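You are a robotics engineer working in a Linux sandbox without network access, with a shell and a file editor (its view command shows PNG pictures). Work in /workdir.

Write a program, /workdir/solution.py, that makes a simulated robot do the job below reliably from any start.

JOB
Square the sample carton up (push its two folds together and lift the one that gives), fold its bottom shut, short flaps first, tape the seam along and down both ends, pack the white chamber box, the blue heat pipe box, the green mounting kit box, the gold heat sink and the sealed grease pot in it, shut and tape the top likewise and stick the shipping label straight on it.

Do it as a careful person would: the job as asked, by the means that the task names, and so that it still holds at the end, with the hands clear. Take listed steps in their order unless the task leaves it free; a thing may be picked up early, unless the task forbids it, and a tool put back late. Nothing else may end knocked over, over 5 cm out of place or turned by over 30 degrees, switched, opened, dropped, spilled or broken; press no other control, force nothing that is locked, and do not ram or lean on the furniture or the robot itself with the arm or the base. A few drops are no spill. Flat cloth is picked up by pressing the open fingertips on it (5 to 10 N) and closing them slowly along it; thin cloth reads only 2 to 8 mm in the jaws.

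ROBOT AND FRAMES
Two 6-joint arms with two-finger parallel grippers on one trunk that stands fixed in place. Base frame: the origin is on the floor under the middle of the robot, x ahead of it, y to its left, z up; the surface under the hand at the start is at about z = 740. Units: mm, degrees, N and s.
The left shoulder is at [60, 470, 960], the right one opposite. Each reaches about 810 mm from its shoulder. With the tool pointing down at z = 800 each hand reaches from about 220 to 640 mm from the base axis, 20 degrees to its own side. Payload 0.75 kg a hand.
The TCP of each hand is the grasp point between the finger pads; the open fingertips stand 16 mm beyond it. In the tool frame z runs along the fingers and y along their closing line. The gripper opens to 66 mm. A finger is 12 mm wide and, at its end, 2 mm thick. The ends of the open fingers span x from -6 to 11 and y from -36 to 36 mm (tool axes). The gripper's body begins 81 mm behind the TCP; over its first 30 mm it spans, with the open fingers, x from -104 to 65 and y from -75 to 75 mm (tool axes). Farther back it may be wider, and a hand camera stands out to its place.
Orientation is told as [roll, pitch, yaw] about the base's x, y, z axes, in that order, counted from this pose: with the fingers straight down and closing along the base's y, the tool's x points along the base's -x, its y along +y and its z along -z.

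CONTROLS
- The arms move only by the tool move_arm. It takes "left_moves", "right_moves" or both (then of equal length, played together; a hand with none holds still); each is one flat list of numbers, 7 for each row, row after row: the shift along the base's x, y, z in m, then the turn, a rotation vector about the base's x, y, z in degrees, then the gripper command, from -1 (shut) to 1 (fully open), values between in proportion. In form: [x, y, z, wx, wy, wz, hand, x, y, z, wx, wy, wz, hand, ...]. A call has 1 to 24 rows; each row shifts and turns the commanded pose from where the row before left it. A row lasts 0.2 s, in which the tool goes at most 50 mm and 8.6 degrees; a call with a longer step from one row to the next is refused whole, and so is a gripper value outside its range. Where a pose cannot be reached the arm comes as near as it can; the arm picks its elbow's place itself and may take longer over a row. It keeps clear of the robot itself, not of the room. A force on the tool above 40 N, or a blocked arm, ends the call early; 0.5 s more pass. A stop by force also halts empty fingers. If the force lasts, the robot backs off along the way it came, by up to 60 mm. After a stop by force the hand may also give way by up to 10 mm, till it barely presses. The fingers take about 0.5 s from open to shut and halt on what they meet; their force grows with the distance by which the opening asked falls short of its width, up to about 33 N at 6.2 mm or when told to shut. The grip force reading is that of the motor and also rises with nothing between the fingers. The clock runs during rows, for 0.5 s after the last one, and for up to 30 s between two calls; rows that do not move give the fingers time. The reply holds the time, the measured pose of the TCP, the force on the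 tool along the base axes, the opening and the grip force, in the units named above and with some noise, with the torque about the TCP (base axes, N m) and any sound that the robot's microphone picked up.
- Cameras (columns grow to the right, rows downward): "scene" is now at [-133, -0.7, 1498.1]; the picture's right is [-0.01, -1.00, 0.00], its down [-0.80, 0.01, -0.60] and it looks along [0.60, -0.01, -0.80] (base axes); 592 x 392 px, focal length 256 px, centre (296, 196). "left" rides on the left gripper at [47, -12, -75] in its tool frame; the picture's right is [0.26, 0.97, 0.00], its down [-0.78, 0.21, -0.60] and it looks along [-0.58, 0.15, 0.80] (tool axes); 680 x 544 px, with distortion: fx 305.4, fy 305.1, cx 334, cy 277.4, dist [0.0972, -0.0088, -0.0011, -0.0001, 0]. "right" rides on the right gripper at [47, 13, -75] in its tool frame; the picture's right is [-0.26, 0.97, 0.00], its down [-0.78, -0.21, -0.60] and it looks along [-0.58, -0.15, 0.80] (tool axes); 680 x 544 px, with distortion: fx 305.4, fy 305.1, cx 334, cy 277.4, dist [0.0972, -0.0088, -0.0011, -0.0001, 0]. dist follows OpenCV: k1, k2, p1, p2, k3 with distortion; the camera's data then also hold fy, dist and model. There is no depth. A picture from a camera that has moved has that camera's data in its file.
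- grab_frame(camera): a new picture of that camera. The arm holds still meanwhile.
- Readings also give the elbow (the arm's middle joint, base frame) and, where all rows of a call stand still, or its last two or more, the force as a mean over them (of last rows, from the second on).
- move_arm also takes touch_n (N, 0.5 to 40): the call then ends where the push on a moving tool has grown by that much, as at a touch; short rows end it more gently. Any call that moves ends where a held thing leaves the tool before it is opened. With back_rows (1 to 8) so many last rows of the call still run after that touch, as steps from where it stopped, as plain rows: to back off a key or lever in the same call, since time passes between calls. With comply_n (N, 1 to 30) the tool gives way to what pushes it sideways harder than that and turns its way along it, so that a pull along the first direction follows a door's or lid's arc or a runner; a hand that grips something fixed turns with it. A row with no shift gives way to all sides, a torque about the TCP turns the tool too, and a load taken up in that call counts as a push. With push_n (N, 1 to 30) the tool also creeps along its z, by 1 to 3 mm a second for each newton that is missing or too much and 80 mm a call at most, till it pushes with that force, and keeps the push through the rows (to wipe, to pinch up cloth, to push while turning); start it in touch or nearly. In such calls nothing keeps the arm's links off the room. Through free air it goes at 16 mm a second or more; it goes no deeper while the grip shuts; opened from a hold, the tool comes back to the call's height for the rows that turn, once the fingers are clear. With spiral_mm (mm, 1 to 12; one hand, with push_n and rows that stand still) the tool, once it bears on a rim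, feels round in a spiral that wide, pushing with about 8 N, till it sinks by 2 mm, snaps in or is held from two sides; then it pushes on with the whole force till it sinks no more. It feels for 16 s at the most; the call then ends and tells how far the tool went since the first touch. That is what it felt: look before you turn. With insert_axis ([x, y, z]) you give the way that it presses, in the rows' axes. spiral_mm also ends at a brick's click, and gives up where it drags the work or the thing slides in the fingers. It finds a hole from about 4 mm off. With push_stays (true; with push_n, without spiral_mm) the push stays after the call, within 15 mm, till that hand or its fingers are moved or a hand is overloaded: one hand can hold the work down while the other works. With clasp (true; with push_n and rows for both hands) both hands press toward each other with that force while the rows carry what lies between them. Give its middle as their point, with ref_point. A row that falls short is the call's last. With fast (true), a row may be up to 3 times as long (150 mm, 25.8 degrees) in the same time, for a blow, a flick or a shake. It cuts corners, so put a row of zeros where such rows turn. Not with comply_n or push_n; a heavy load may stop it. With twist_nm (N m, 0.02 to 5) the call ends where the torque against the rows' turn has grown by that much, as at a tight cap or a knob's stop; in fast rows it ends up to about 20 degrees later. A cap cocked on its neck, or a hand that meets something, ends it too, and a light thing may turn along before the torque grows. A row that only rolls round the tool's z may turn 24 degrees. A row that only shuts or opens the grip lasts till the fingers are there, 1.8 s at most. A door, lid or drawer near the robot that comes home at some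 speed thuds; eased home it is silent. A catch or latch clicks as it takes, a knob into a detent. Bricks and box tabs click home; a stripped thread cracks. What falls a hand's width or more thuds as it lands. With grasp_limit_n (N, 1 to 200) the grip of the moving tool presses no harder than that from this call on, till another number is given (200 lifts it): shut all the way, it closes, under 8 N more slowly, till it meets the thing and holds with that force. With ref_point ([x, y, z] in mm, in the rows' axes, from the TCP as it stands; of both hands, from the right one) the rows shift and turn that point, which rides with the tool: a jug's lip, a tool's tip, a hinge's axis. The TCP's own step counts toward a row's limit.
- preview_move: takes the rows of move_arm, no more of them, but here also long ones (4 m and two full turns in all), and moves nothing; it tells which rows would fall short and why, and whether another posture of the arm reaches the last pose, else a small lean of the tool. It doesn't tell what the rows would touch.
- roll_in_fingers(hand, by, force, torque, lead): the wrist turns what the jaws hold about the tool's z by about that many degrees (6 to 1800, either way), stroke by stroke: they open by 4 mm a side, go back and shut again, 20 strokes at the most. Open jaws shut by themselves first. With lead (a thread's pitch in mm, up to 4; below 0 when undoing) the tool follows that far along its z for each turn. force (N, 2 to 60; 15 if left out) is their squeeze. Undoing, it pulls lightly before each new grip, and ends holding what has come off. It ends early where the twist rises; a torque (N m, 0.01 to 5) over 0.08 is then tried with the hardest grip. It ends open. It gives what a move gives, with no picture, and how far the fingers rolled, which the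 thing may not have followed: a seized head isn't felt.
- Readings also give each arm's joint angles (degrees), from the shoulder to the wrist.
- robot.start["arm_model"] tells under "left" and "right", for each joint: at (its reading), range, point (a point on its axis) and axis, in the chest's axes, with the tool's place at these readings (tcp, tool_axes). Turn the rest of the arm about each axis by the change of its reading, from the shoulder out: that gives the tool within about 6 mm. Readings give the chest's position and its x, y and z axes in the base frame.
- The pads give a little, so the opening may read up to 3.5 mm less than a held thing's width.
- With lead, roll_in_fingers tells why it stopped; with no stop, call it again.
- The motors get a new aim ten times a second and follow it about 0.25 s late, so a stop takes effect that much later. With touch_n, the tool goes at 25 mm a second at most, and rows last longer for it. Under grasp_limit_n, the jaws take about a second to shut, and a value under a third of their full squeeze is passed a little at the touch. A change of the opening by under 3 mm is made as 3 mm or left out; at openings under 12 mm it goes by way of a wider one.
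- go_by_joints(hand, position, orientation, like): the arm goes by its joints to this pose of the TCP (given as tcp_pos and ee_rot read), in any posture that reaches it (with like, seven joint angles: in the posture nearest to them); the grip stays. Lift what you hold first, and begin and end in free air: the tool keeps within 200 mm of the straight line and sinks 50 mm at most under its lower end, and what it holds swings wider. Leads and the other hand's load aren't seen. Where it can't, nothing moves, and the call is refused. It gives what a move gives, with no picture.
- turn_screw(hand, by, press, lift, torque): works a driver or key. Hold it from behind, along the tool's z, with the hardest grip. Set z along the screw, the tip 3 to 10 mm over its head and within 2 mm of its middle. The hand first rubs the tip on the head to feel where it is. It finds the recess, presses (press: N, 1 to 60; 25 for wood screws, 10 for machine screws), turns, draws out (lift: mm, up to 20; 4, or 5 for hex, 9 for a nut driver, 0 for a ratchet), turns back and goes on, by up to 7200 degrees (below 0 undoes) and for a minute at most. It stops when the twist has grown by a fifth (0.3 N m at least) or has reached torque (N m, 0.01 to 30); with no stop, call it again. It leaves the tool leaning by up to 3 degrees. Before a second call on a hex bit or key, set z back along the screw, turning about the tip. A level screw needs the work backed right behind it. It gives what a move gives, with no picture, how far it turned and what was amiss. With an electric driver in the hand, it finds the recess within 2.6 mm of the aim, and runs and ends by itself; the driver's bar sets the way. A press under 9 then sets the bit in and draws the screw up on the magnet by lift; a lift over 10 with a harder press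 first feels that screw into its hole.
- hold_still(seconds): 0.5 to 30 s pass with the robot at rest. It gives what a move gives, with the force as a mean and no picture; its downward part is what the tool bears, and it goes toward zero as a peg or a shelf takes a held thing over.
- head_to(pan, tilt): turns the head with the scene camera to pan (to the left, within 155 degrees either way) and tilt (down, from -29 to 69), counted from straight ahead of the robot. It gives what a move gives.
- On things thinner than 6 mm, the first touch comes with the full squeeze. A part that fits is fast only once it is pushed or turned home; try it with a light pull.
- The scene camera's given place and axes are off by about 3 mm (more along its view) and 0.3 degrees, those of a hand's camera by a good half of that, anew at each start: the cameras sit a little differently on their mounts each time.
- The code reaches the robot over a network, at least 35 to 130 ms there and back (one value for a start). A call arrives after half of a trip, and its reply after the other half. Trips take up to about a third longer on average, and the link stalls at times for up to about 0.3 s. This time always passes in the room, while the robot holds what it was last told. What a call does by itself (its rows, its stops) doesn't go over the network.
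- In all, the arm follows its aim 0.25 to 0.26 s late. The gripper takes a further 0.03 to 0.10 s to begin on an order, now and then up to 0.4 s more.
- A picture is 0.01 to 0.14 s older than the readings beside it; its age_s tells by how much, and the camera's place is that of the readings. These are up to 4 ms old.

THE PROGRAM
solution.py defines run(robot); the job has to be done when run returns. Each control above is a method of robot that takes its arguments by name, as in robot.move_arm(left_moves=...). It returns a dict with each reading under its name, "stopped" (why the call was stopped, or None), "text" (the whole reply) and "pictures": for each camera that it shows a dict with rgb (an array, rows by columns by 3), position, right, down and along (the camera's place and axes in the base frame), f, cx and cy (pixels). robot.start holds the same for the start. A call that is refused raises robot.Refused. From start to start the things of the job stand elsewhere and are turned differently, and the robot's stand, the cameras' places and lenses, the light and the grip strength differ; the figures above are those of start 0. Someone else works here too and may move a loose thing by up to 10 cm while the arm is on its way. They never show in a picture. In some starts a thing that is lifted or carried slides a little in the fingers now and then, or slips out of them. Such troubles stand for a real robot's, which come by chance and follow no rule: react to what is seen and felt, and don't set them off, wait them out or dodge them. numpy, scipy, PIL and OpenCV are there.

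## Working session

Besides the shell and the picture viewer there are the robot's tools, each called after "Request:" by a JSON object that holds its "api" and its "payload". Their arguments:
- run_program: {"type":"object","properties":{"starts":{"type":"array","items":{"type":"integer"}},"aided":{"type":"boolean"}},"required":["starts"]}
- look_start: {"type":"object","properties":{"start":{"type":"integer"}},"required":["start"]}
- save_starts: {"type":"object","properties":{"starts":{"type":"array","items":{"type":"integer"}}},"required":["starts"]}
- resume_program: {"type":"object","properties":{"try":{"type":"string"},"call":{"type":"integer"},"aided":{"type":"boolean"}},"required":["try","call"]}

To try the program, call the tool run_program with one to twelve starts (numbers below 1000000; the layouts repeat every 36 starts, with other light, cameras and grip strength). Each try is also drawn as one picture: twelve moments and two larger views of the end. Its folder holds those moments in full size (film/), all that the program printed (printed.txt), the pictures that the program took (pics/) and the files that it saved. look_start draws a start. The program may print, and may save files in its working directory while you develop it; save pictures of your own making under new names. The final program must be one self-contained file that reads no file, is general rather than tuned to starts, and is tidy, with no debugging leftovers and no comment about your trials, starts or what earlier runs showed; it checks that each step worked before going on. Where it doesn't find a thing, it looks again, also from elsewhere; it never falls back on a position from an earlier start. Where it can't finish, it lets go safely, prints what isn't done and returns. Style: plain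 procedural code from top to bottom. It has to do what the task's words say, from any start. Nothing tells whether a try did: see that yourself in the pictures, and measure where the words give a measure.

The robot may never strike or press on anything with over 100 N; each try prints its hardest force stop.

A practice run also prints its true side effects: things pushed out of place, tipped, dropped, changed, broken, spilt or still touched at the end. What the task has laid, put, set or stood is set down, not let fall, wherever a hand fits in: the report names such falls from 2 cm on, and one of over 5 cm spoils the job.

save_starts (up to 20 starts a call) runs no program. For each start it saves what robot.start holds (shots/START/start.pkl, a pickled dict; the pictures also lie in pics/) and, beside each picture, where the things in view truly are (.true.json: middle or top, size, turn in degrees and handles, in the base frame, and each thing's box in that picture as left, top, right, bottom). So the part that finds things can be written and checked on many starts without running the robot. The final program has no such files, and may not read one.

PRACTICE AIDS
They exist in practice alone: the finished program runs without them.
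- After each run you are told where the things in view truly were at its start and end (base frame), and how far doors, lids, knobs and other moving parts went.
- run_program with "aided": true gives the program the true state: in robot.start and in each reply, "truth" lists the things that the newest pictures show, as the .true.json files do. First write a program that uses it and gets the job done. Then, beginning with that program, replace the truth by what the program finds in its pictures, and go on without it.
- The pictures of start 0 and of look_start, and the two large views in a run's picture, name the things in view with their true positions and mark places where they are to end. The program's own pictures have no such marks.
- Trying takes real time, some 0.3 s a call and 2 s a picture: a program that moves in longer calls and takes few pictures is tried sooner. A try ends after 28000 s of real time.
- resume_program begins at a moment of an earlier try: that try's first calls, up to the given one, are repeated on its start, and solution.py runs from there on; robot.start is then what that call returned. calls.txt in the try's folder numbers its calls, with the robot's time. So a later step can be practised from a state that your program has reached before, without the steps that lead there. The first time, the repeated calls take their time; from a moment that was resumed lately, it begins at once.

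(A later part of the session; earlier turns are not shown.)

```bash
        above = [inward + over * UP, inward + 52 * UP, 40 * UP]
    return [shifted(grip, by) for by in above + [15 * UP, 0]]
def ease_of(h, poses, boxes):
    """How freely the hand follows the poses, or None if it cannot."""
    Q = [ik(h, pose, margin=4) for pose in poses]
    if any(q is None for q in Q): return None
    Q = np.array(Q); room = min(Q[:, 2].min() - 24, Q[:, 4].min() - 12)
    if room < 0 or np.abs(np.diff(Q, axis=0)).max() > 50: return None
    return min(room, 15) + 2 * min(clearance(h, Q, boxes, 66, False).min(), 12)
def finger_spots(box): return box[0] + np.outer((-1, 1), box[1][:, 1]) * min(36, box[2][1] + 14)
def neighbours(name): return [box for thing in SIZES if thing != name and thing in S['places'] for box in S['things'][thing]] + ROOM['robot']
def best_move(name, box, targets, boxes, carton=None, hands=HANDS):
    """The freest way to bring a thing to one of the targets (cost, box): score, hand, grip's turn, lean, target."""
    skews = (0,) if carton or name == 'white' else (0, -10, 10, -20, 20)[:3 if name == 'gold' else 5]
    grips = [(turn, 0) for turn in range(0, 360, 20)] if name == 'pot' else [(turn + skew, abs(skew)) for turn in (0, 180) for skew in skews]
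    grips = [(turn, cost + 3 * max(0, 12 - box_gap(finger_spots(turned(box, turn)), neighbours(name)).min())) for turn, cost in grips]
    least = min(cost for _, cost in grips); best = (-99,)
    for h in hands:
        for lean in range(-55, 56, 5):
            picks = [(ease_of(h, pick_way(turned(box, turn), lean), boxes), turn, cost) for turn, cost in grips]
            here, turn = max([(ease - cost + least, turn) for ease, turn, cost in picks if ease is not None], default=(-99, 0))
            for cost, target in targets if here > -60 else ():
                for end in (target, turned(target, 180)):
                    there = ease_of(h, put_way(end, lean, carton), boxes)
                    if there is None: continue
                    score = min(here, there) + 0.2 * (here + there) - 0.15 * abs(lean) - cost
                    if score > best[0]: best = score, h, turn, lean, end
    return best
def move_into(name, box, carton, hands=HANDS):
    """The best move that packs a thing from there."""
    x, y, z, turn = SLOTS[name]; half = SIZES[name] / 2
    slot = carton[0] * A(1, 1, 0) + carton[1] @ A(x, y, FLOOR + z + half[2]), carton[1] @ Rz(turn), half
    return best_move(name, box, [(0, slot)], obstacles('carton', *SIZES) + shape(carton, (-72, -72), (-12, -12)), carton, hands)
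def footprint(box):
    middle, R, half = box
    return middle + A(*[(x, y, 0) for x in np.linspace(-1, 1, 7) for y in (-1, 0, 1)]) * half @ R.T
def free_spots(name, region, keep_out):
    """Boxes for a thing within the region that lie well on the table, outside keep_out, with room for fingers all round."""
    others = neighbours(name); fingers = np.vstack([finger_spots(box) for box in others]); spots = []
    for x, y, _ in level_grid(0, region, 25).reshape(-1, 3):
        for yaw in range(0, 180, 180 if name == 'pot' else 30):
            spot = solid(name, x, y, yaw); foot = footprint(spot)
            if foot[:, 0].min() < S['near edge'] + 15 or foot[:, 1].max() > S['left edge'] - 15 or box_gap(foot, keep_out).min() < 8: continue
            room = min(box_gap(foot, others).min() - 8, box_gap(finger_spots(spot), others).min() - 4, box_gap(fingers, [spot]).min() - 4)
            if room > 8: spots.append((spot, room))
    return spots
def set_aside(name, keep_out):
    """Moves a thing to where it can wait and be packed from, or, if no hand can, to where the other hand can take over."""
    box = S['things'][name][0]; boxes = obstacles(*SIZES); solids = grown(obstacles('table', *SIZES), 14); waiting = []
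    def effort(spot, room): return 0.01 * np.linalg.norm(spot[0] - box[0]) + 0.04 * np.linalg.norm(spot[0] - A(340, 470, TABLE)) - 0.15 * min(room, 25)
    spots = sorted(free_spots(name, (260, 660, 170, 620), solids + keep_out), key=lambda pair: effort(*pair)); move = (-99,)
    for spot, room in spots[:60:3] + spots[60::9]:
        if len(waiting) < 10 and move_into(name, spot, upright(*S['pack at']), ['left'])[0] > 12: waiting.append((effort(spot, room), spot))
    if waiting: move = best_move(name, box, [(cost - waiting[0][0], spot) for cost, spot in waiting], boxes)
    if move[0] < 0:
        region = (290, 560, -300, 260); spots = [spot for spot, _ in free_spots(name, region, solids)]
        eases = [max(ease_of('left', pick_way(turned(spot, turn), lean), boxes) or 0 for turn in (0, 180) for lean in (-25, 0, 25)) for spot in spots]
        spots = sorted((spot for spot, ease in zip(spots, eases) if ease > 28), key=lambda spot: np.linalg.norm(spot[0] - shoulder('right')))[:40:2]
        move = max(move, best_move(name, box, [(8, spot) for spot in spots], boxes), key=lambda move: move[0])
    need(move[0] > -25, f'no hand can move the {name} thing')
    move_good(name, *move[1:]); note(name, (*move[4][0][:2], yaw_of(move[4][1])))
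def set_down(h, way, jaw):
    """Lowers the held thing along the way, lets go and comes back up. Tells by how much it stayed too high."""
    track(30, **{h: dense(way[:-1]) + way[-2:-1]}); settle(h); track(10, **{h: [shifted(way[-1], -3 * UP)] * 2})
    high = lag(h)[2] - 3; carry(h); S['way back'] = None; jaws(**{h: jaw}); track(30, **{h: dense([shifted(pose, 0, jaw) for pose in way[::-1]])})
    return high
def move_good(name, h, turn, lean, target, carton=None):
    """Picks a thing up, after a last look from just above it, and sets it down at the target."""
    size = SIZES[name]; planned = turned(S['things'][name][0], turn); skew = 0 if name == 'pot' else wrap(turn, 180); jaw = min(66, size[1] + 22 + abs(skew))
    park(other(h)); travel(**{h: (ik(h, pick_way(planned, lean)[0]), 66)}); close_look(h, name)
    box = S['things'][name][0]; change = 0 if name == 'pot' else wrap(yaw_of(box[1]) + turn - yaw_of(planned[1]), 180)
    need(np.linalg.norm(box[0] - planned[0]) < 25 and abs(change) < 20, f'the {name} thing has been moved')
    box = box[0], planned[1] @ Rz(change), box[2]; _, close, grip = pick_way(box, lean, jaw)
    settle(h); track(25, **{h: [close] * 2}); settle(h); track(12, **{h: [grip] * 2}); jaws(**{h: 0}); forget(name)
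    need(abs(width(h) - size[1] + 0.5) < 4, f'the grip missed the {name} thing')
    middle, along = grip[1].T @ (box[0] - grip[0]), grip[1].T @ box[1][:, 0]; ends = np.linspace(-1, 1, int(size[0] / size[1]) + 2) * (size[0] - 0.6 * size[1]) / 2
    carry(h, middle, 0.1, A(*[(*middle + x * along, size[1] / 2) for x in ends])); S['way back'] = h, put_way(box, lean)
    way = put_way(target, lean, carton); track(25, **{h: [shifted(grip, z * UP, 0) for z in (30, 65)]}); travel(**{h: (ik(h, way[0]), 0)})
    need(width(h) > size[1] - 6, f'the {name} thing slipped out')
    return set_down(h, way, min(66, size[1] + 12))
def know(names):
    lost = [name for name in names if name not in S['places']]
    if lost: seek(lost, [overview()])
def work_space():
    """Boxes round all that the carton and the hands sweep over the table before the packing."""
    x, y, _ = S['flat at']
    return [block((100, -330, 0), (x + 170, 195, 999)), block((x - 160, y, 0), (x + 160, y + 235, 999)), block((x - 75, y, 0), (x + 30, y + 345, 999))]
def clear_table():
    """Sets aside every good that is in the carton's way, or that could not be reached once the carton stands."""
    for _ in range(12):
        know(SIZES); sweep = [(p, Rz(yaw_of(R)), A(212, 144, 99)) for p, R, _ in drag_way()[1:]]; keep_out = work_space() + sweep
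        def in_the_way(name):
            box = S['things'][name][0]
            return box_gap(footprint(box), keep_out).min() < 0 or move_into(name, box, upright(*S['pack at']))[0] < 6
        name = next(filter(in_the_way, sorted(SIZES, key=lambda name: -S['places'][name][1])), None)
        if name is None: return
        set_aside(name, keep_out)
    raise Trouble('the table could not be cleared')
def pack():
    """Lays four goods side by side in the carton and the long blue box across them."""
    for name in SLOTS:
        for _ in range(4):
            if name in S['packed']: break
            know([thing for thing in SLOTS if thing not in S['packed']]); move = move_into(name, S['things'][name][0], S['carton'])
            if move[0] < -5: set_aside(name, []); continue
            move_good(name, *move[1:], S['carton']); S['packed'].append(name)
        need(name in S['packed'], f'the {name} thing could not be brought to the carton')
E
cat > 7_tape.py <<'E'
ROLLER, GRIP, CORNER = A(141, -52, 0), A(-46, -17, -6), A(141, -63, -29)
GUN_BALLS = A(*[(x, -17, 0, 15) for x in (-140, -115, -90, -65)], *[(*p, 30) for p in ring(33, 8, 0, 30)[::4]], (100, -30, 0, 30), (128, -42, 0, 29))
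GUN_HELD = A(GRIP[0], GRIP[2], 10, 0)
def carry_gun(x, kg=0.35):
    middle, R = gun_in_tool(x); S['gun held'] = x
    carry('right', middle, kg, np.column_stack([middle + GUN_BALLS[:, :3] @ R.T, GUN_BALLS[:, 3]]))
def holding(p, R, x=None):
    """The pose of the hand that puts the held gun at p, R."""
    middle, axes = gun_in_tool(S['gun held'] if x is None else x); tool = R @ axes.T
    return p - tool @ middle, tool, 0
def gun_way(place):
    """The grip on the lying gun, and the poses that roll it upright on its roller's end and lift it."""
    p, R = solid('gun', *place)[:2]
    def grip(roll): return p + R @ GRIP, R @ Rx(roll) @ gun_in_tool(GUN_HELD)[1].T, 50
    def suits(roll): return all(q is not None and q[3] < 0 for q in (ik('right', backed(grip(roll), by), -1, 3) for by in (0, 70)))
    def rolled(by, up=0): return holding(p + R @ CORNER - R @ Rx(by) @ CORNER + up * A(0, 0.45, 1), Rz(-up / 7) @ R @ Rx(by), GUN_HELD)
    roll = next(filter(suits, range(4, 30, 2)), None)
    need(roll is not None, 'the tape gun cannot be reached')
    return grip(roll), [rolled(by) for by in np.linspace(roll, 57, 8)], [rolled(57, up) for up in (10, 30, 60, 100, 140)]
def take_gun():
    know(['gun']); before = S['places']['gun']; grip, _, _ = gun_way(before)
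    travel(right=(ik('right', backed(grip, 70), -1), 50)); close_look('right', 'gun'); place = S['places']['gun']
    need(np.all(np.abs(wrap(place - before)) < 25), 'the tape gun has been moved')
    grip, rolling, lifting = gun_way(place); settle('right'); go(step=15, wait=1, right=grip); jaws(right=0); forget('gun')
    need(abs(width('right') - 21.8) < 4, 'the grip missed the tape gun')
    S['gun home'] = place; carry_gun(GUN_HELD, 0.1); track(14, right=rolling); carry_gun(GUN_HELD); track(25, right=lifting); measure_gun()
def measure_gun():
    """Sees how the gun hangs in the fingers."""
    x, miss = find_held_gun(look('right'), A(-48, -6, -2, 0))
    need(miss < 1.5 and width('right') > 17, 'the tape gun is not well in the fingers')
    carry_gun(x)
def put_gun():
    grip, rolling, lifting = gun_way(S['gun home'])
    travel(right=(solve('right', lifting[-1]), 0)); track(25, right=lifting[::-1]); carry_gun(S['gun held'], 0.1); track(14, right=rolling[::-1] + [shifted(grip, 0, 0)])
    carry('right'); S['gun held'] = None; jaws(right=50); go(step=20, right=backed(grip, 70)); note('gun', S['gun home'])
def gun_at(x, z, rise):
    """The roller's middle at x, z of the carton, with the handle raised by that angle from the way of the stroke."""
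    p, R, _ = S['carton']; gun = R @ A((0, 1, 0), (0, 0, -1), (-1, 0, 0)) @ Rz(90 - rise)
    return holding(p + R @ A(x, 0, z) - gun @ ROLLER, gun)
def stroke():
    """The gun's poses up the far end and over its edge, and those along the seam, down the near end, through the cut and off."""
    def far(out, down): return gun_at(END + 4 + out, TOP - down, 110)
    def top(x, rise): return gun_at(x - 8, TOP + 2, rise)
    def near(out, down, rise=30): return gun_at(-END - 18 - out, TOP - down, rise)
    wall = [far(*v) for v in ((40, 70), (20, 70), (8, 69), (-2, 63), (-11, 56), (-19, 49), (-27, 42), (-27, 33), (-27, 24), (-27, 16), (-27, 8))]
    edge = [far(*v) for v in ((-27, 0), (-26, -8), (-25, -15), (-24, -21), (-24, -21), (-24, -10), (-24, -1))] + [top(96, 102), top(85, 96)]
    seam = [top(x, np.interp(x, (-END, -70, 85), (30, 42, 96))) for x in np.linspace(85, 8 - END, 15)[1:]]
    corner = [near(*v) for v in ((-8, -3), (2, -3), (11, -2), (14, 4), (5, 7), (-5, 9), (-14, 11), (-22, 13), (-24, 20, 32), (-24, 27, 34))]
    cut = [near(*v) for v in ((-20, 31, 40), (-20, 35, 46), (-20, 38, 52), (-20, 40, 58), (-5, 42, 56), (10, 42, 54), (25, 25, 52), (35, -25, 52))]
    return wall + edge, seam + corner + cut
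def lay_tape():
    """The left hand holds the flaps down, first across the seam and then beside it, while the right draws the gun along."""
    p, R, _ = S['carton']
    def across(z): return at_tip(p + R @ A(-75, 0, TOP + z), leaning(-R[:, 0], 25), 66, 8)
    def beside(z, y=60): return at_tip(p + R @ A(0, y, TOP + z), leaning(R[:, 1], 42), 66, 8)
    reach(left=[across(75)]); go(step=12, wait=1, left=across(-16)); note_carton(S['carton'], (90, 90), (90, 90))
    first = stroke()[0][0]; travel(right=(solve('right', shifted(first, 50 * UP)), 0)); measure_gun(); rising, onward = stroke()
    track(12, right=[shifted(rising[0], -8 * UP)] + rising[:1] * 3); settle('right'); track(11, right=rising)
    go(step=15, left=across(25)); go(left=beside(25)); go(step=12, wait=1, left=beside(-20, 65))
    track(11, right=onward); go(step=15, left=beside(10)); go(left=beside(60)); park('left')
def tape_shows(cam, spots):
    """By how much the seam is more orange than the card beside it, at these (x, z) of the carton."""
    p, R, _ = S['carton']; points = p + A(*[[(x, y, z) for y in range(-60, 61, 5)] for x, z in spots]) @ R.T
    share = np.median(sample(cam['share'], project(cam, points)), axis=0)
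    return float(np.median(share[10:15]) - np.median(np.append(share[:5], share[-5:])))
def tape_gaps(posture):
    """The stretches of the seam on which no tape is seen."""
    see_carton(posture, 90, 90); p, R, _ = S['carton']; scene = look('scene'); leg = (TOP - 10, TOP - 15, TOP - 20, TOP - 25)
    stretches = {f'the top at {x}': (scene, [(x + d, TOP + 2) for d in (-10, 0, 10)]) for x in (-100, -50, 0, 50, 100)}
    stretches['the near end'] = scene, [(-END, z) for z in leg]
    for cam in view('right', p + R @ A(250, -110, 150), p + R @ A(END, 0, 20)): stretches['the far end'] = cam, [(END, z) for z in leg]
    return [name for name, (cam, spots) in stretches.items() if tape_shows(cam, spots) < 0.05]
def tape_seam(posture):
    S['posture'] = posture; take_gun(); lay_tape(); put_gun(); gaps = tape_gaps(posture)
    need(not gaps, 'no tape on ' + ', '.join(gaps))
def tape_bottom(): tape_seam(standing)
def tape_top(): tape_seam(upright)
E
sed -i "s/S\['posture'\] = posture; take_gun/take_gun/" 7_tape.py
cat > 8_label.py <<'E'
def label_hand(label, turn, side, pitch, shift, jaw):
    """The hand whose fingers, one above the other, pinch a corner of the label's near end."""
    p, R = label; axes = R @ Rx(-pitch) @ Rz(turn)
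    return at_tip(p + R @ (A(25 * np.sign(turn), -45, 0) + shift), frame(axes[:, 1], x=side * axes[:, 0]), jaw)
def label_ways(label, target, turn, side, pitch):
    """The poses that peel the label off its feeder, and those that lay it at the target and slip out from under it."""
    back = Rz(turn) @ A(0, -1, 0)
    take = [label_hand(label, turn, side, pitch, shift, 26) for shift in (45 * back + 10 * UP, 30 * back, 0)]
    take += [label_hand(label, turn, side, pitch, A(0, -y, z), 0) for y, z in ((8, 1), (25, 4), (50, 12), (70, 35), (80, 90))]
    lay = [label_hand(target, turn, side, tilt, A(0, y, z), 0) for tilt, y, z in ((8, 7, 90), (8, 7, 55), (8, 7, 38), (9, 4, 25), (10, 2, 13))]
    lay += [label_hand(target, turn, side, 10, by * back + z * UP, 12) for by, z in ((0, 13), (15, 12), (35, 12), (60, 18), (70, 70))]
    return take, lay
def label_plan():
    """The pinch that leaves the arm most room: the label's target, both ways, and the joint angles at which they begin."""
    x, y, yaw = S['places']['label']; label = A(x, y, TABLE + 75), Rz(yaw); p, R, _ = S['carton']; boxes = obstacles('label', 'carton'); best = (-20,)
    for turn in (-70, -60, -50, -40, -30, 30, 40, 50, 60, 70):
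        target = p + R @ A(0, -41, TOP), R @ Rz(-90 * np.sign(turn))
        for side in (1, -1):
            for pitch in (14, 20, 26, 32, 40):
                ways = label_ways(label, target, turn, side, pitch); plans = [plan('right', way) for way in ways]
                if any(Q is None for Q, _ in plans): continue
                room = min(min(room, 12, clearance('right', Q, boxes, 26).min() - 5) for Q, room in plans)
                score = room - 0.1 * pitch - 0.03 * abs(abs(turn) - 50) - 3 * sum(Q[0, 4] < 0 for Q, _ in plans)
                if score > best[0]: best = score, target, *ways, *[Q[0] for Q, _ in plans]
    need(len(best) > 1, 'the label cannot be reached')
    return best[1:]
def label_shows():
    """How well the left hand's camera sees a label lying on the carton's right long flap."""
    p, R, _ = S['carton']; middle = p + R @ A(0, -41, TOP + 2); cams = [overview()] + view('left', middle + A(0, 70, 250), middle)
    return locate(cams, 'stuck label', [], middle, 45, middle[2])[1]
def stick_label():
    see_carton(upright, 90, 90); know(['label']); x, y, _ = S['places']['label']
    if view('right', (x - 110, y - 30, TABLE + 290), (x, y, TABLE + 75)): close_look('right', 'label')
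    target, take, lay, over_feeder, over_carton = label_plan(); a = S['carton'][1][:, 1]
    def thumb(y, z, x=0): return at_tip(target[0] + target[1] @ A(x, y, z) - 0.2 * min(z, 0) * a, leaning(a, 30), 0, 8)
    def dab(y, x=0): return [thumb(y, z, x) for z in (14, -11, -11, 14)]
    travel(right=(over_feeder, 26)); settle('right'); track(15, right=take[1:2] * 2); settle('right'); track(10, right=take[2:3] * 2)
    jaws(right=0); track(12, right=take[3:]); carry('right', balls=A((0, 0, 45, 35), (0, 0, 85, 50)))
    travel(right=(over_carton, 0)); carry('right'); settle('right'); track(15, right=lay[1:2] * 2); settle('right'); track(8, right=lay[2:5] + lay[4:5])
    reach(left=[thumb(42, 50)]); track(12, left=dab(42) + dab(20) + dab(0)[:3])
    track(8, right=lay[5:6] * 2 + lay[6:8]); track(20, right=lay[8:])
    spots = [(-20, 0), (-36, 0)] + [(y, x) for y in (-49, 49) for x in (-24, 0, 24)]
    track(12, left=[thumb(0, 14)] + [pose for spot in spots for pose in dab(*spot)] + [thumb(49, 60, 24)])
    need(label_shows() > 0.5, 'the label is not seen on the carton')
E
python3 - <<'E'
s=open('2_vision.py').read()
s=s.replace("    if name == 'gun':\n        roll","    if name == 'stuck label': return 0, [('bright', corners(A(38, 57, 0)), 1)]\n    if name == 'gun':\n        roll")
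s=s.replace("first_hit(hide + cam['blind']","first_hit([*hide, *cam['blind']]")
open('2_vision.py','w').write(s)
E
cat > 9_run.py <<'E'
def begin(robot):
    S.update(robot=robot, reply=robot.start, things={'leaflet': []}, places={}, packed=[], unsure=set(), aloft=False, pan=0)
    S.update({key: {} for key in ('aim', 'goal', 'way', 'trim', 'load', 'held')}); S['gun held'] = S['way back'] = None
    S.update(offset={h: np.zeros(6) for h in HANDS}, fix={name: np.zeros(6) for name in HANDS + ('scene',)}, jaw={h: 66.0 for h in HANDS})
    for h in HANDS: carry(h); take_stock(h)
    S['reply'] = robot.head_to(pan=0, tilt=52)
def let_go():
    """Sets down whatever the hands still hold, opens them and draws them clear."""
    if S['gun held'] is not None and width('right') > 15:
        for h in ('right', 'left'): draw_back(h, 40 * UP)
        park('left'); put_gun()
    if S['way back'] and width(S['way back'][0]) > 15:
        h, way = S['way back']; draw_back(h, 60 * UP); travel(**{h: (solve(h, way[0]), 0)}); set_down(h, way, 66)
    for _ in range(10 * S['aloft']):
        go(step=10, wait=1, **{h: shifted(goal(h), -15 * UP) for h in HANDS})
        if min(lag(h)[2] for h in HANDS) > 5: break
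    S['aloft'] = False; S['gun held'] = S['way back'] = None
    for h in HANDS:
        carry(h); jaws(**{h: min(66, max(S['jaw'][h], width(h) + 14))})
    for h in HANDS: draw_back(h, 15 * UP - 45 * goal(h)[1][:, 2])
    park(*HANDS)
def draw_back(h, by):
    if np.abs(S['goal'][h] - PARKED[h]).max() > 4 and ik(h, shifted(goal(h), by), np.sign(S['goal'][h][4])) is not None: go(step=12, **{h: shifted(goal(h), by)})
STEPS = ((survey, 3, 'finding the things'), (clear_table, 6, 'clearing the table'), (place_flat, 3, 'laying the flat carton ready'), (square_up, 4, 'squaring the carton up'), (stand_up, 2, 'standing it bottom upward'), (fold_short, 2, 'folding the short bottom flaps'), (steer, 3, 'turning it for the tape'), (fold_long, 2, 'folding the long bottom flaps'), (tape_bottom, 3, 'taping the bottom'), (turn_over, 2, 'turning the carton over'), (fold_out, 2, 'opening its top'), (pack, 8, 'packing the goods'), (shut_top, 2, 'shutting the top'), (tape_top, 3, 'taping the top'), (stick_label, 2, 'sticking the label on'))
def succeeds(step, tries):
    """Does a step; after a failure it lets go and begins it anew."""
    for _ in range(tries):
        try:
            step(); return True
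        except (Trouble, S['robot'].Refused) as trouble: print(f'{step.__name__}: {trouble}')
        try: let_go()
        except (Trouble, S['robot'].Refused) as trouble: print(f'letting go: {trouble}')
    return False
def run(robot):
    begin(robot)
    for n, (step, tries, _) in enumerate(STEPS):
        if not succeeds(step, tries):
            print('Not done: ' + '; '.join(words for _, _, words in STEPS[n:]) + '.'); return
    park(*HANDS); print('The carton is packed, taped and labelled.')
E
cat [1-9]_*.py > /tmp/all.py; python3 -m py_compile /tmp/all.py; wc /tmp/all.py; python3 -m pyflakes /tmp/all.py 2>&1 | head
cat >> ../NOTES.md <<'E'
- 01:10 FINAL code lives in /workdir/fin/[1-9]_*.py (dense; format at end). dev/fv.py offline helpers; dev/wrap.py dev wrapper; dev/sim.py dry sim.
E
```

```text
 1057 12494 81547 /tmp/all.py
python3.13: No module named pyflakes
```

```bash
cd /workdir; ls; ls dev fin; wc -l fin/*.py; cat fin/1_geometry.py
```

```text
__pycache__
dev
fin
pics
runs
shots
solution.py
start0
v
dev:
cal.pkl
calfit.py
calmod.py
devx.py
dog.py
dry.py
dv.py
e1.py
e10.py
e11.py
e12.py
e13.py
e14.py
e2.py
e3.py
e4.py
e5.py
e6.py
e7.py
e8.py
e9.py
fd.py
fv.py
gunlog.py
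kin.py
lb.py
lib0.py
mk.sh
mont.py
mot.py
mot0.py
nav.py
pk.py
sq.py
strip.py
t.py
t2.py
t3.py
t4.py
t5.py
t6.py
tp.py
tv.py
vis.py

fin:
1_geometry.py
2_vision.py
3_motion.py
4_looking.py
5_carton.py
6_goods.py
7_tape.py
8_label.py
9_run.py
  104 fin/1_geometry.py
  229 fin/2_vision.py
  170 fin/3_motion.py
  104 fin/4_looking.py
  168 fin/5_carton.py
  122 fin/6_goods.py
   77 fin/7_tape.py
   44 fin/8_label.py
   39 fin/9_run.py
 1057 total
import re
import cv2
import numpy as np
from scipy.ndimage import map_coordinates
from scipy.optimize import least_squares
from scipy.spatial.transform import Rotation
HANDS = ('left', 'right')
SIDE = {'left': -1.0, 'right': 1.0}
DOWN = np.diag([-1.0, 1.0, -1.0])
UP = np.array([0.0, 0.0, 1.0])
LIMITS = np.array([[-175, 175], [-104, 70], [2, 178], [-175, 175], [-105, 126], [-175, 175]], float)
TABLE = 740.0
LONG, WIDE, CARD, FLAP = 240.0, 170.0, 3.9, 86.3
HALF = (50.7, 46.8, 50.7, 46.8)
TOP, END = HALF[0] + CARD / 2, (LONG + CARD) / 2
S = {}
class Trouble(Exception):
    """A step did not work."""
def need(condition, complaint):
    if not condition: raise Trouble(complaint)
def A(*values): return np.array(values, float)
def unit(v): return np.asarray(v, float) / np.linalg.norm(v)
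def cos(degrees): return np.cos(np.radians(degrees))
def sin(degrees): return np.sin(np.radians(degrees))
def wrap(angle, period=360): return (angle + period / 2) % period - period / 2
def Rx(a): return A((1, 0, 0), (0, cos(a), -sin(a)), (0, sin(a), cos(a)))
def Ry(a): return A((cos(a), 0, sin(a)), (0, 1, 0), (-sin(a), 0, cos(a)))
def Rz(a): return A((cos(a), -sin(a), 0), (sin(a), cos(a), 0), (0, 0, 1))
def turn_by(vector): return cv2.Rodrigues(np.radians(np.asarray(vector, float)))[0]
def turn_of(R): return np.degrees(Rotation.from_matrix(R).as_rotvec())
def yaw_of(R): return np.degrees(np.arctan2(R[1, 0], R[0, 0]))
def rot_of(rpy): return Rotation.from_euler('xyz', rpy, degrees=True).as_matrix() @ DOWN
def rpy_of(R): return Rotation.from_matrix(R @ DOWN).as_euler('xyz', degrees=True)
def frame(z, y=None, x=None):
    """The axes that have this z, and their y or x as near as can be to the given one."""
    z = unit(z)
    if y is None: y = np.cross(z, x)
    y = unit(y - z * (y @ z))
    return np.column_stack([np.cross(y, z), y, z])
def other(h): return HANDS[h == 'left']
def shoulder(h): return A(60, -470 * SIDE[h], 960)
def chain(h, q):
    """The tool's place and axes at joint angles q, and a point on each joint's axis with that axis."""
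    R1 = Rz(q[0]); R2 = R1 @ Ry(q[1]); R3 = R2 @ Ry(q[2]); R4 = R3 @ Rz(q[3]); R5 = R4 @ Ry(q[4]); R6 = R5 @ Rz(q[5])
    base = shoulder(h); elbow = base + R2 @ A(59.55, 0, 300); wrist = elbow + 300 * R3[:, 2]
    axes = A(R1[:, 2], R2[:, 1], R3[:, 1], R4[:, 2], R5[:, 1], R6[:, 2])
    return wrist + 199.7 * R6[:, 2], R6, A(base, base, elbow, elbow, wrist, wrist), axes
def fk(h, q): return chain(h, q)[:2]
def ik(h, pose, bend=1, margin=1.0):
    """Joint angles for a pose with the wrist bent the given way (1 or -1), or None."""
    p, R = pose[:2]; wrist = p - 199.7 * R[:, 2] - shoulder(h)
    upper, crook = np.hypot(59.55, 300), np.arctan2(59.55, 300)
    c = (wrist @ wrist - upper ** 2 - 300 ** 2) / (600 * upper)
    if abs(c) > 0.995: return None
    elbow = np.arccos(c)
    lift = np.arctan2(np.hypot(*wrist[:2]), wrist[2]) - np.arctan2(300 * np.sin(elbow), upper + 300 * c) - crook
    arm = np.degrees([np.arctan2(wrist[1], wrist[0]), lift, elbow + crook])
    M = (Rz(arm[0]) @ Ry(arm[1] + arm[2])).T @ R
    roll, spin = np.arctan2(bend * M[1, 2], bend * M[0, 2]), np.arctan2(bend * M[2, 1], -bend * M[2, 0])
    q = np.concatenate([arm, np.degrees([roll, bend * np.arccos(np.clip(M[2, 2], -1, 1)), spin])])
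    return q if np.all(q > LIMITS[:, 0] + margin) and np.all(q < LIMITS[:, 1] - margin) else None
def block(low, high): return (A(*low) + A(*high)) / 2, np.eye(3), (A(*high) - A(*low)) / 2
def placed(boxes, p, R): return [(p + R @ middle, R @ axes, half) for middle, axes, half in boxes]
def grown(boxes, by): return [(middle, axes, half + by) for middle, axes, half in boxes]
def corners(half, middle=(0, 0, 0)): return A(*middle) + np.array([(x, y, z) for x in (-1, 1) for y in (-1, 1) for z in (-1, 1)]) * half
def ring(x, y, z, radius): return np.array([(x + radius * cos(t), y + radius * sin(t), z) for t in range(0, 360, 15)])
def box_gap(points, boxes):
    """How far each point lies outside the nearest box. A box is (middle, axes, half sizes)."""
    middle, axes, half = (np.array(v) for v in zip(*boxes))
    d = np.abs((points.reshape(1, -1, 3) - middle[:, None]) @ axes) - half[:, None]
    return (np.linalg.norm(np.maximum(d, 0), axis=-1) + np.minimum(d.max(-1), 0)).min(0).reshape(points.shape[:-1])
def first_hit(boxes, origin, ways):
    """How many lengths each ray goes till it meets a box."""
    middle, axes, half = (np.array(v) for v in zip(*boxes))
    start = np.einsum('bij,bi->bj', axes, origin - middle)[:, None]; way = ways @ axes; way[np.abs(way) < 1e-9] = 1e-9
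    one, two = (-half[:, None] - start) / way, (half[:, None] - start) / way
    enter, leave = np.minimum(one, two).max(2), np.maximum(one, two).min(2)
    return np.where((enter <= leave) & (enter > 0), enter, np.inf).min(0)
def carton_boards(angle, lower=0, long=(0, 0), short=(0, 0)):
    """Walls and flaps as boxes, with x along the first long wall and z along the tube.

    angle is that between the walls; lower, long and short tell how far the flaps at -z and at +z are folded in.
    """
    u = A(cos(angle), sin(angle), 0); x = A(1, 0, 0); lift = A(0, CARD * max(0.0, u[0]) / 2, 0); boards = []
    walls = ((x, -u * WIDE / 2 - lift, LONG, long[0]), (u, x * LONG / 2 - lift, WIDE, short[0]), (-x, u * WIDE / 2 + lift, LONG, long[1]), (-u, -x * LONG / 2 + lift, WIDE, short[1]))
    for (along, middle, length, upper), half in zip(walls, HALF):
        inward = np.cross(UP, along)
        boards.append((middle, np.column_stack([along, inward, UP]), A(length / 2 + CARD / 2 * (angle > 30), CARD / 2, half)))
        for end, fold in ((-UP, lower), (UP, upper)):
            out = end * cos(fold) + inward * sin(fold)
            boards.append((middle + end * half + out * FLAP / 2, np.column_stack([along, np.cross(out, along), out]), A(length / 2 - CARD, CARD / 2, FLAP / 2)))
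    return boards
def lying(x, y, yaw, angle=2):
    """A carton is (middle, axes, angle between its walls). This one lies on a long wall, its bottom towards the robot."""
    return A(x, y, TABLE + CARD / 2 * (1 + max(0, cos(angle))) + WIDE / 2 * sin(angle)), Rz(yaw) @ Rx(90), angle
def standing(x, y, yaw, angle=90, up=0):
    """The carton on the edges of its top flaps."""
    return A(x, y, TABLE + FLAP + HALF[0] + up), Rz(yaw), angle
def upright(x, y, yaw, angle=90):
    """The carton on its taped bottom."""
    return A(x, y, TABLE + TOP), Rz(yaw), angle
def shape(carton, long=(0, 0), short=(0, 0)):
    on_bottom = carton[1][2, 2] > 0.9 and carton[0][2] < TABLE + FLAP
    return placed(carton_boards(carton[2], 90 * on_bottom, long, short), *carton[:2])
```

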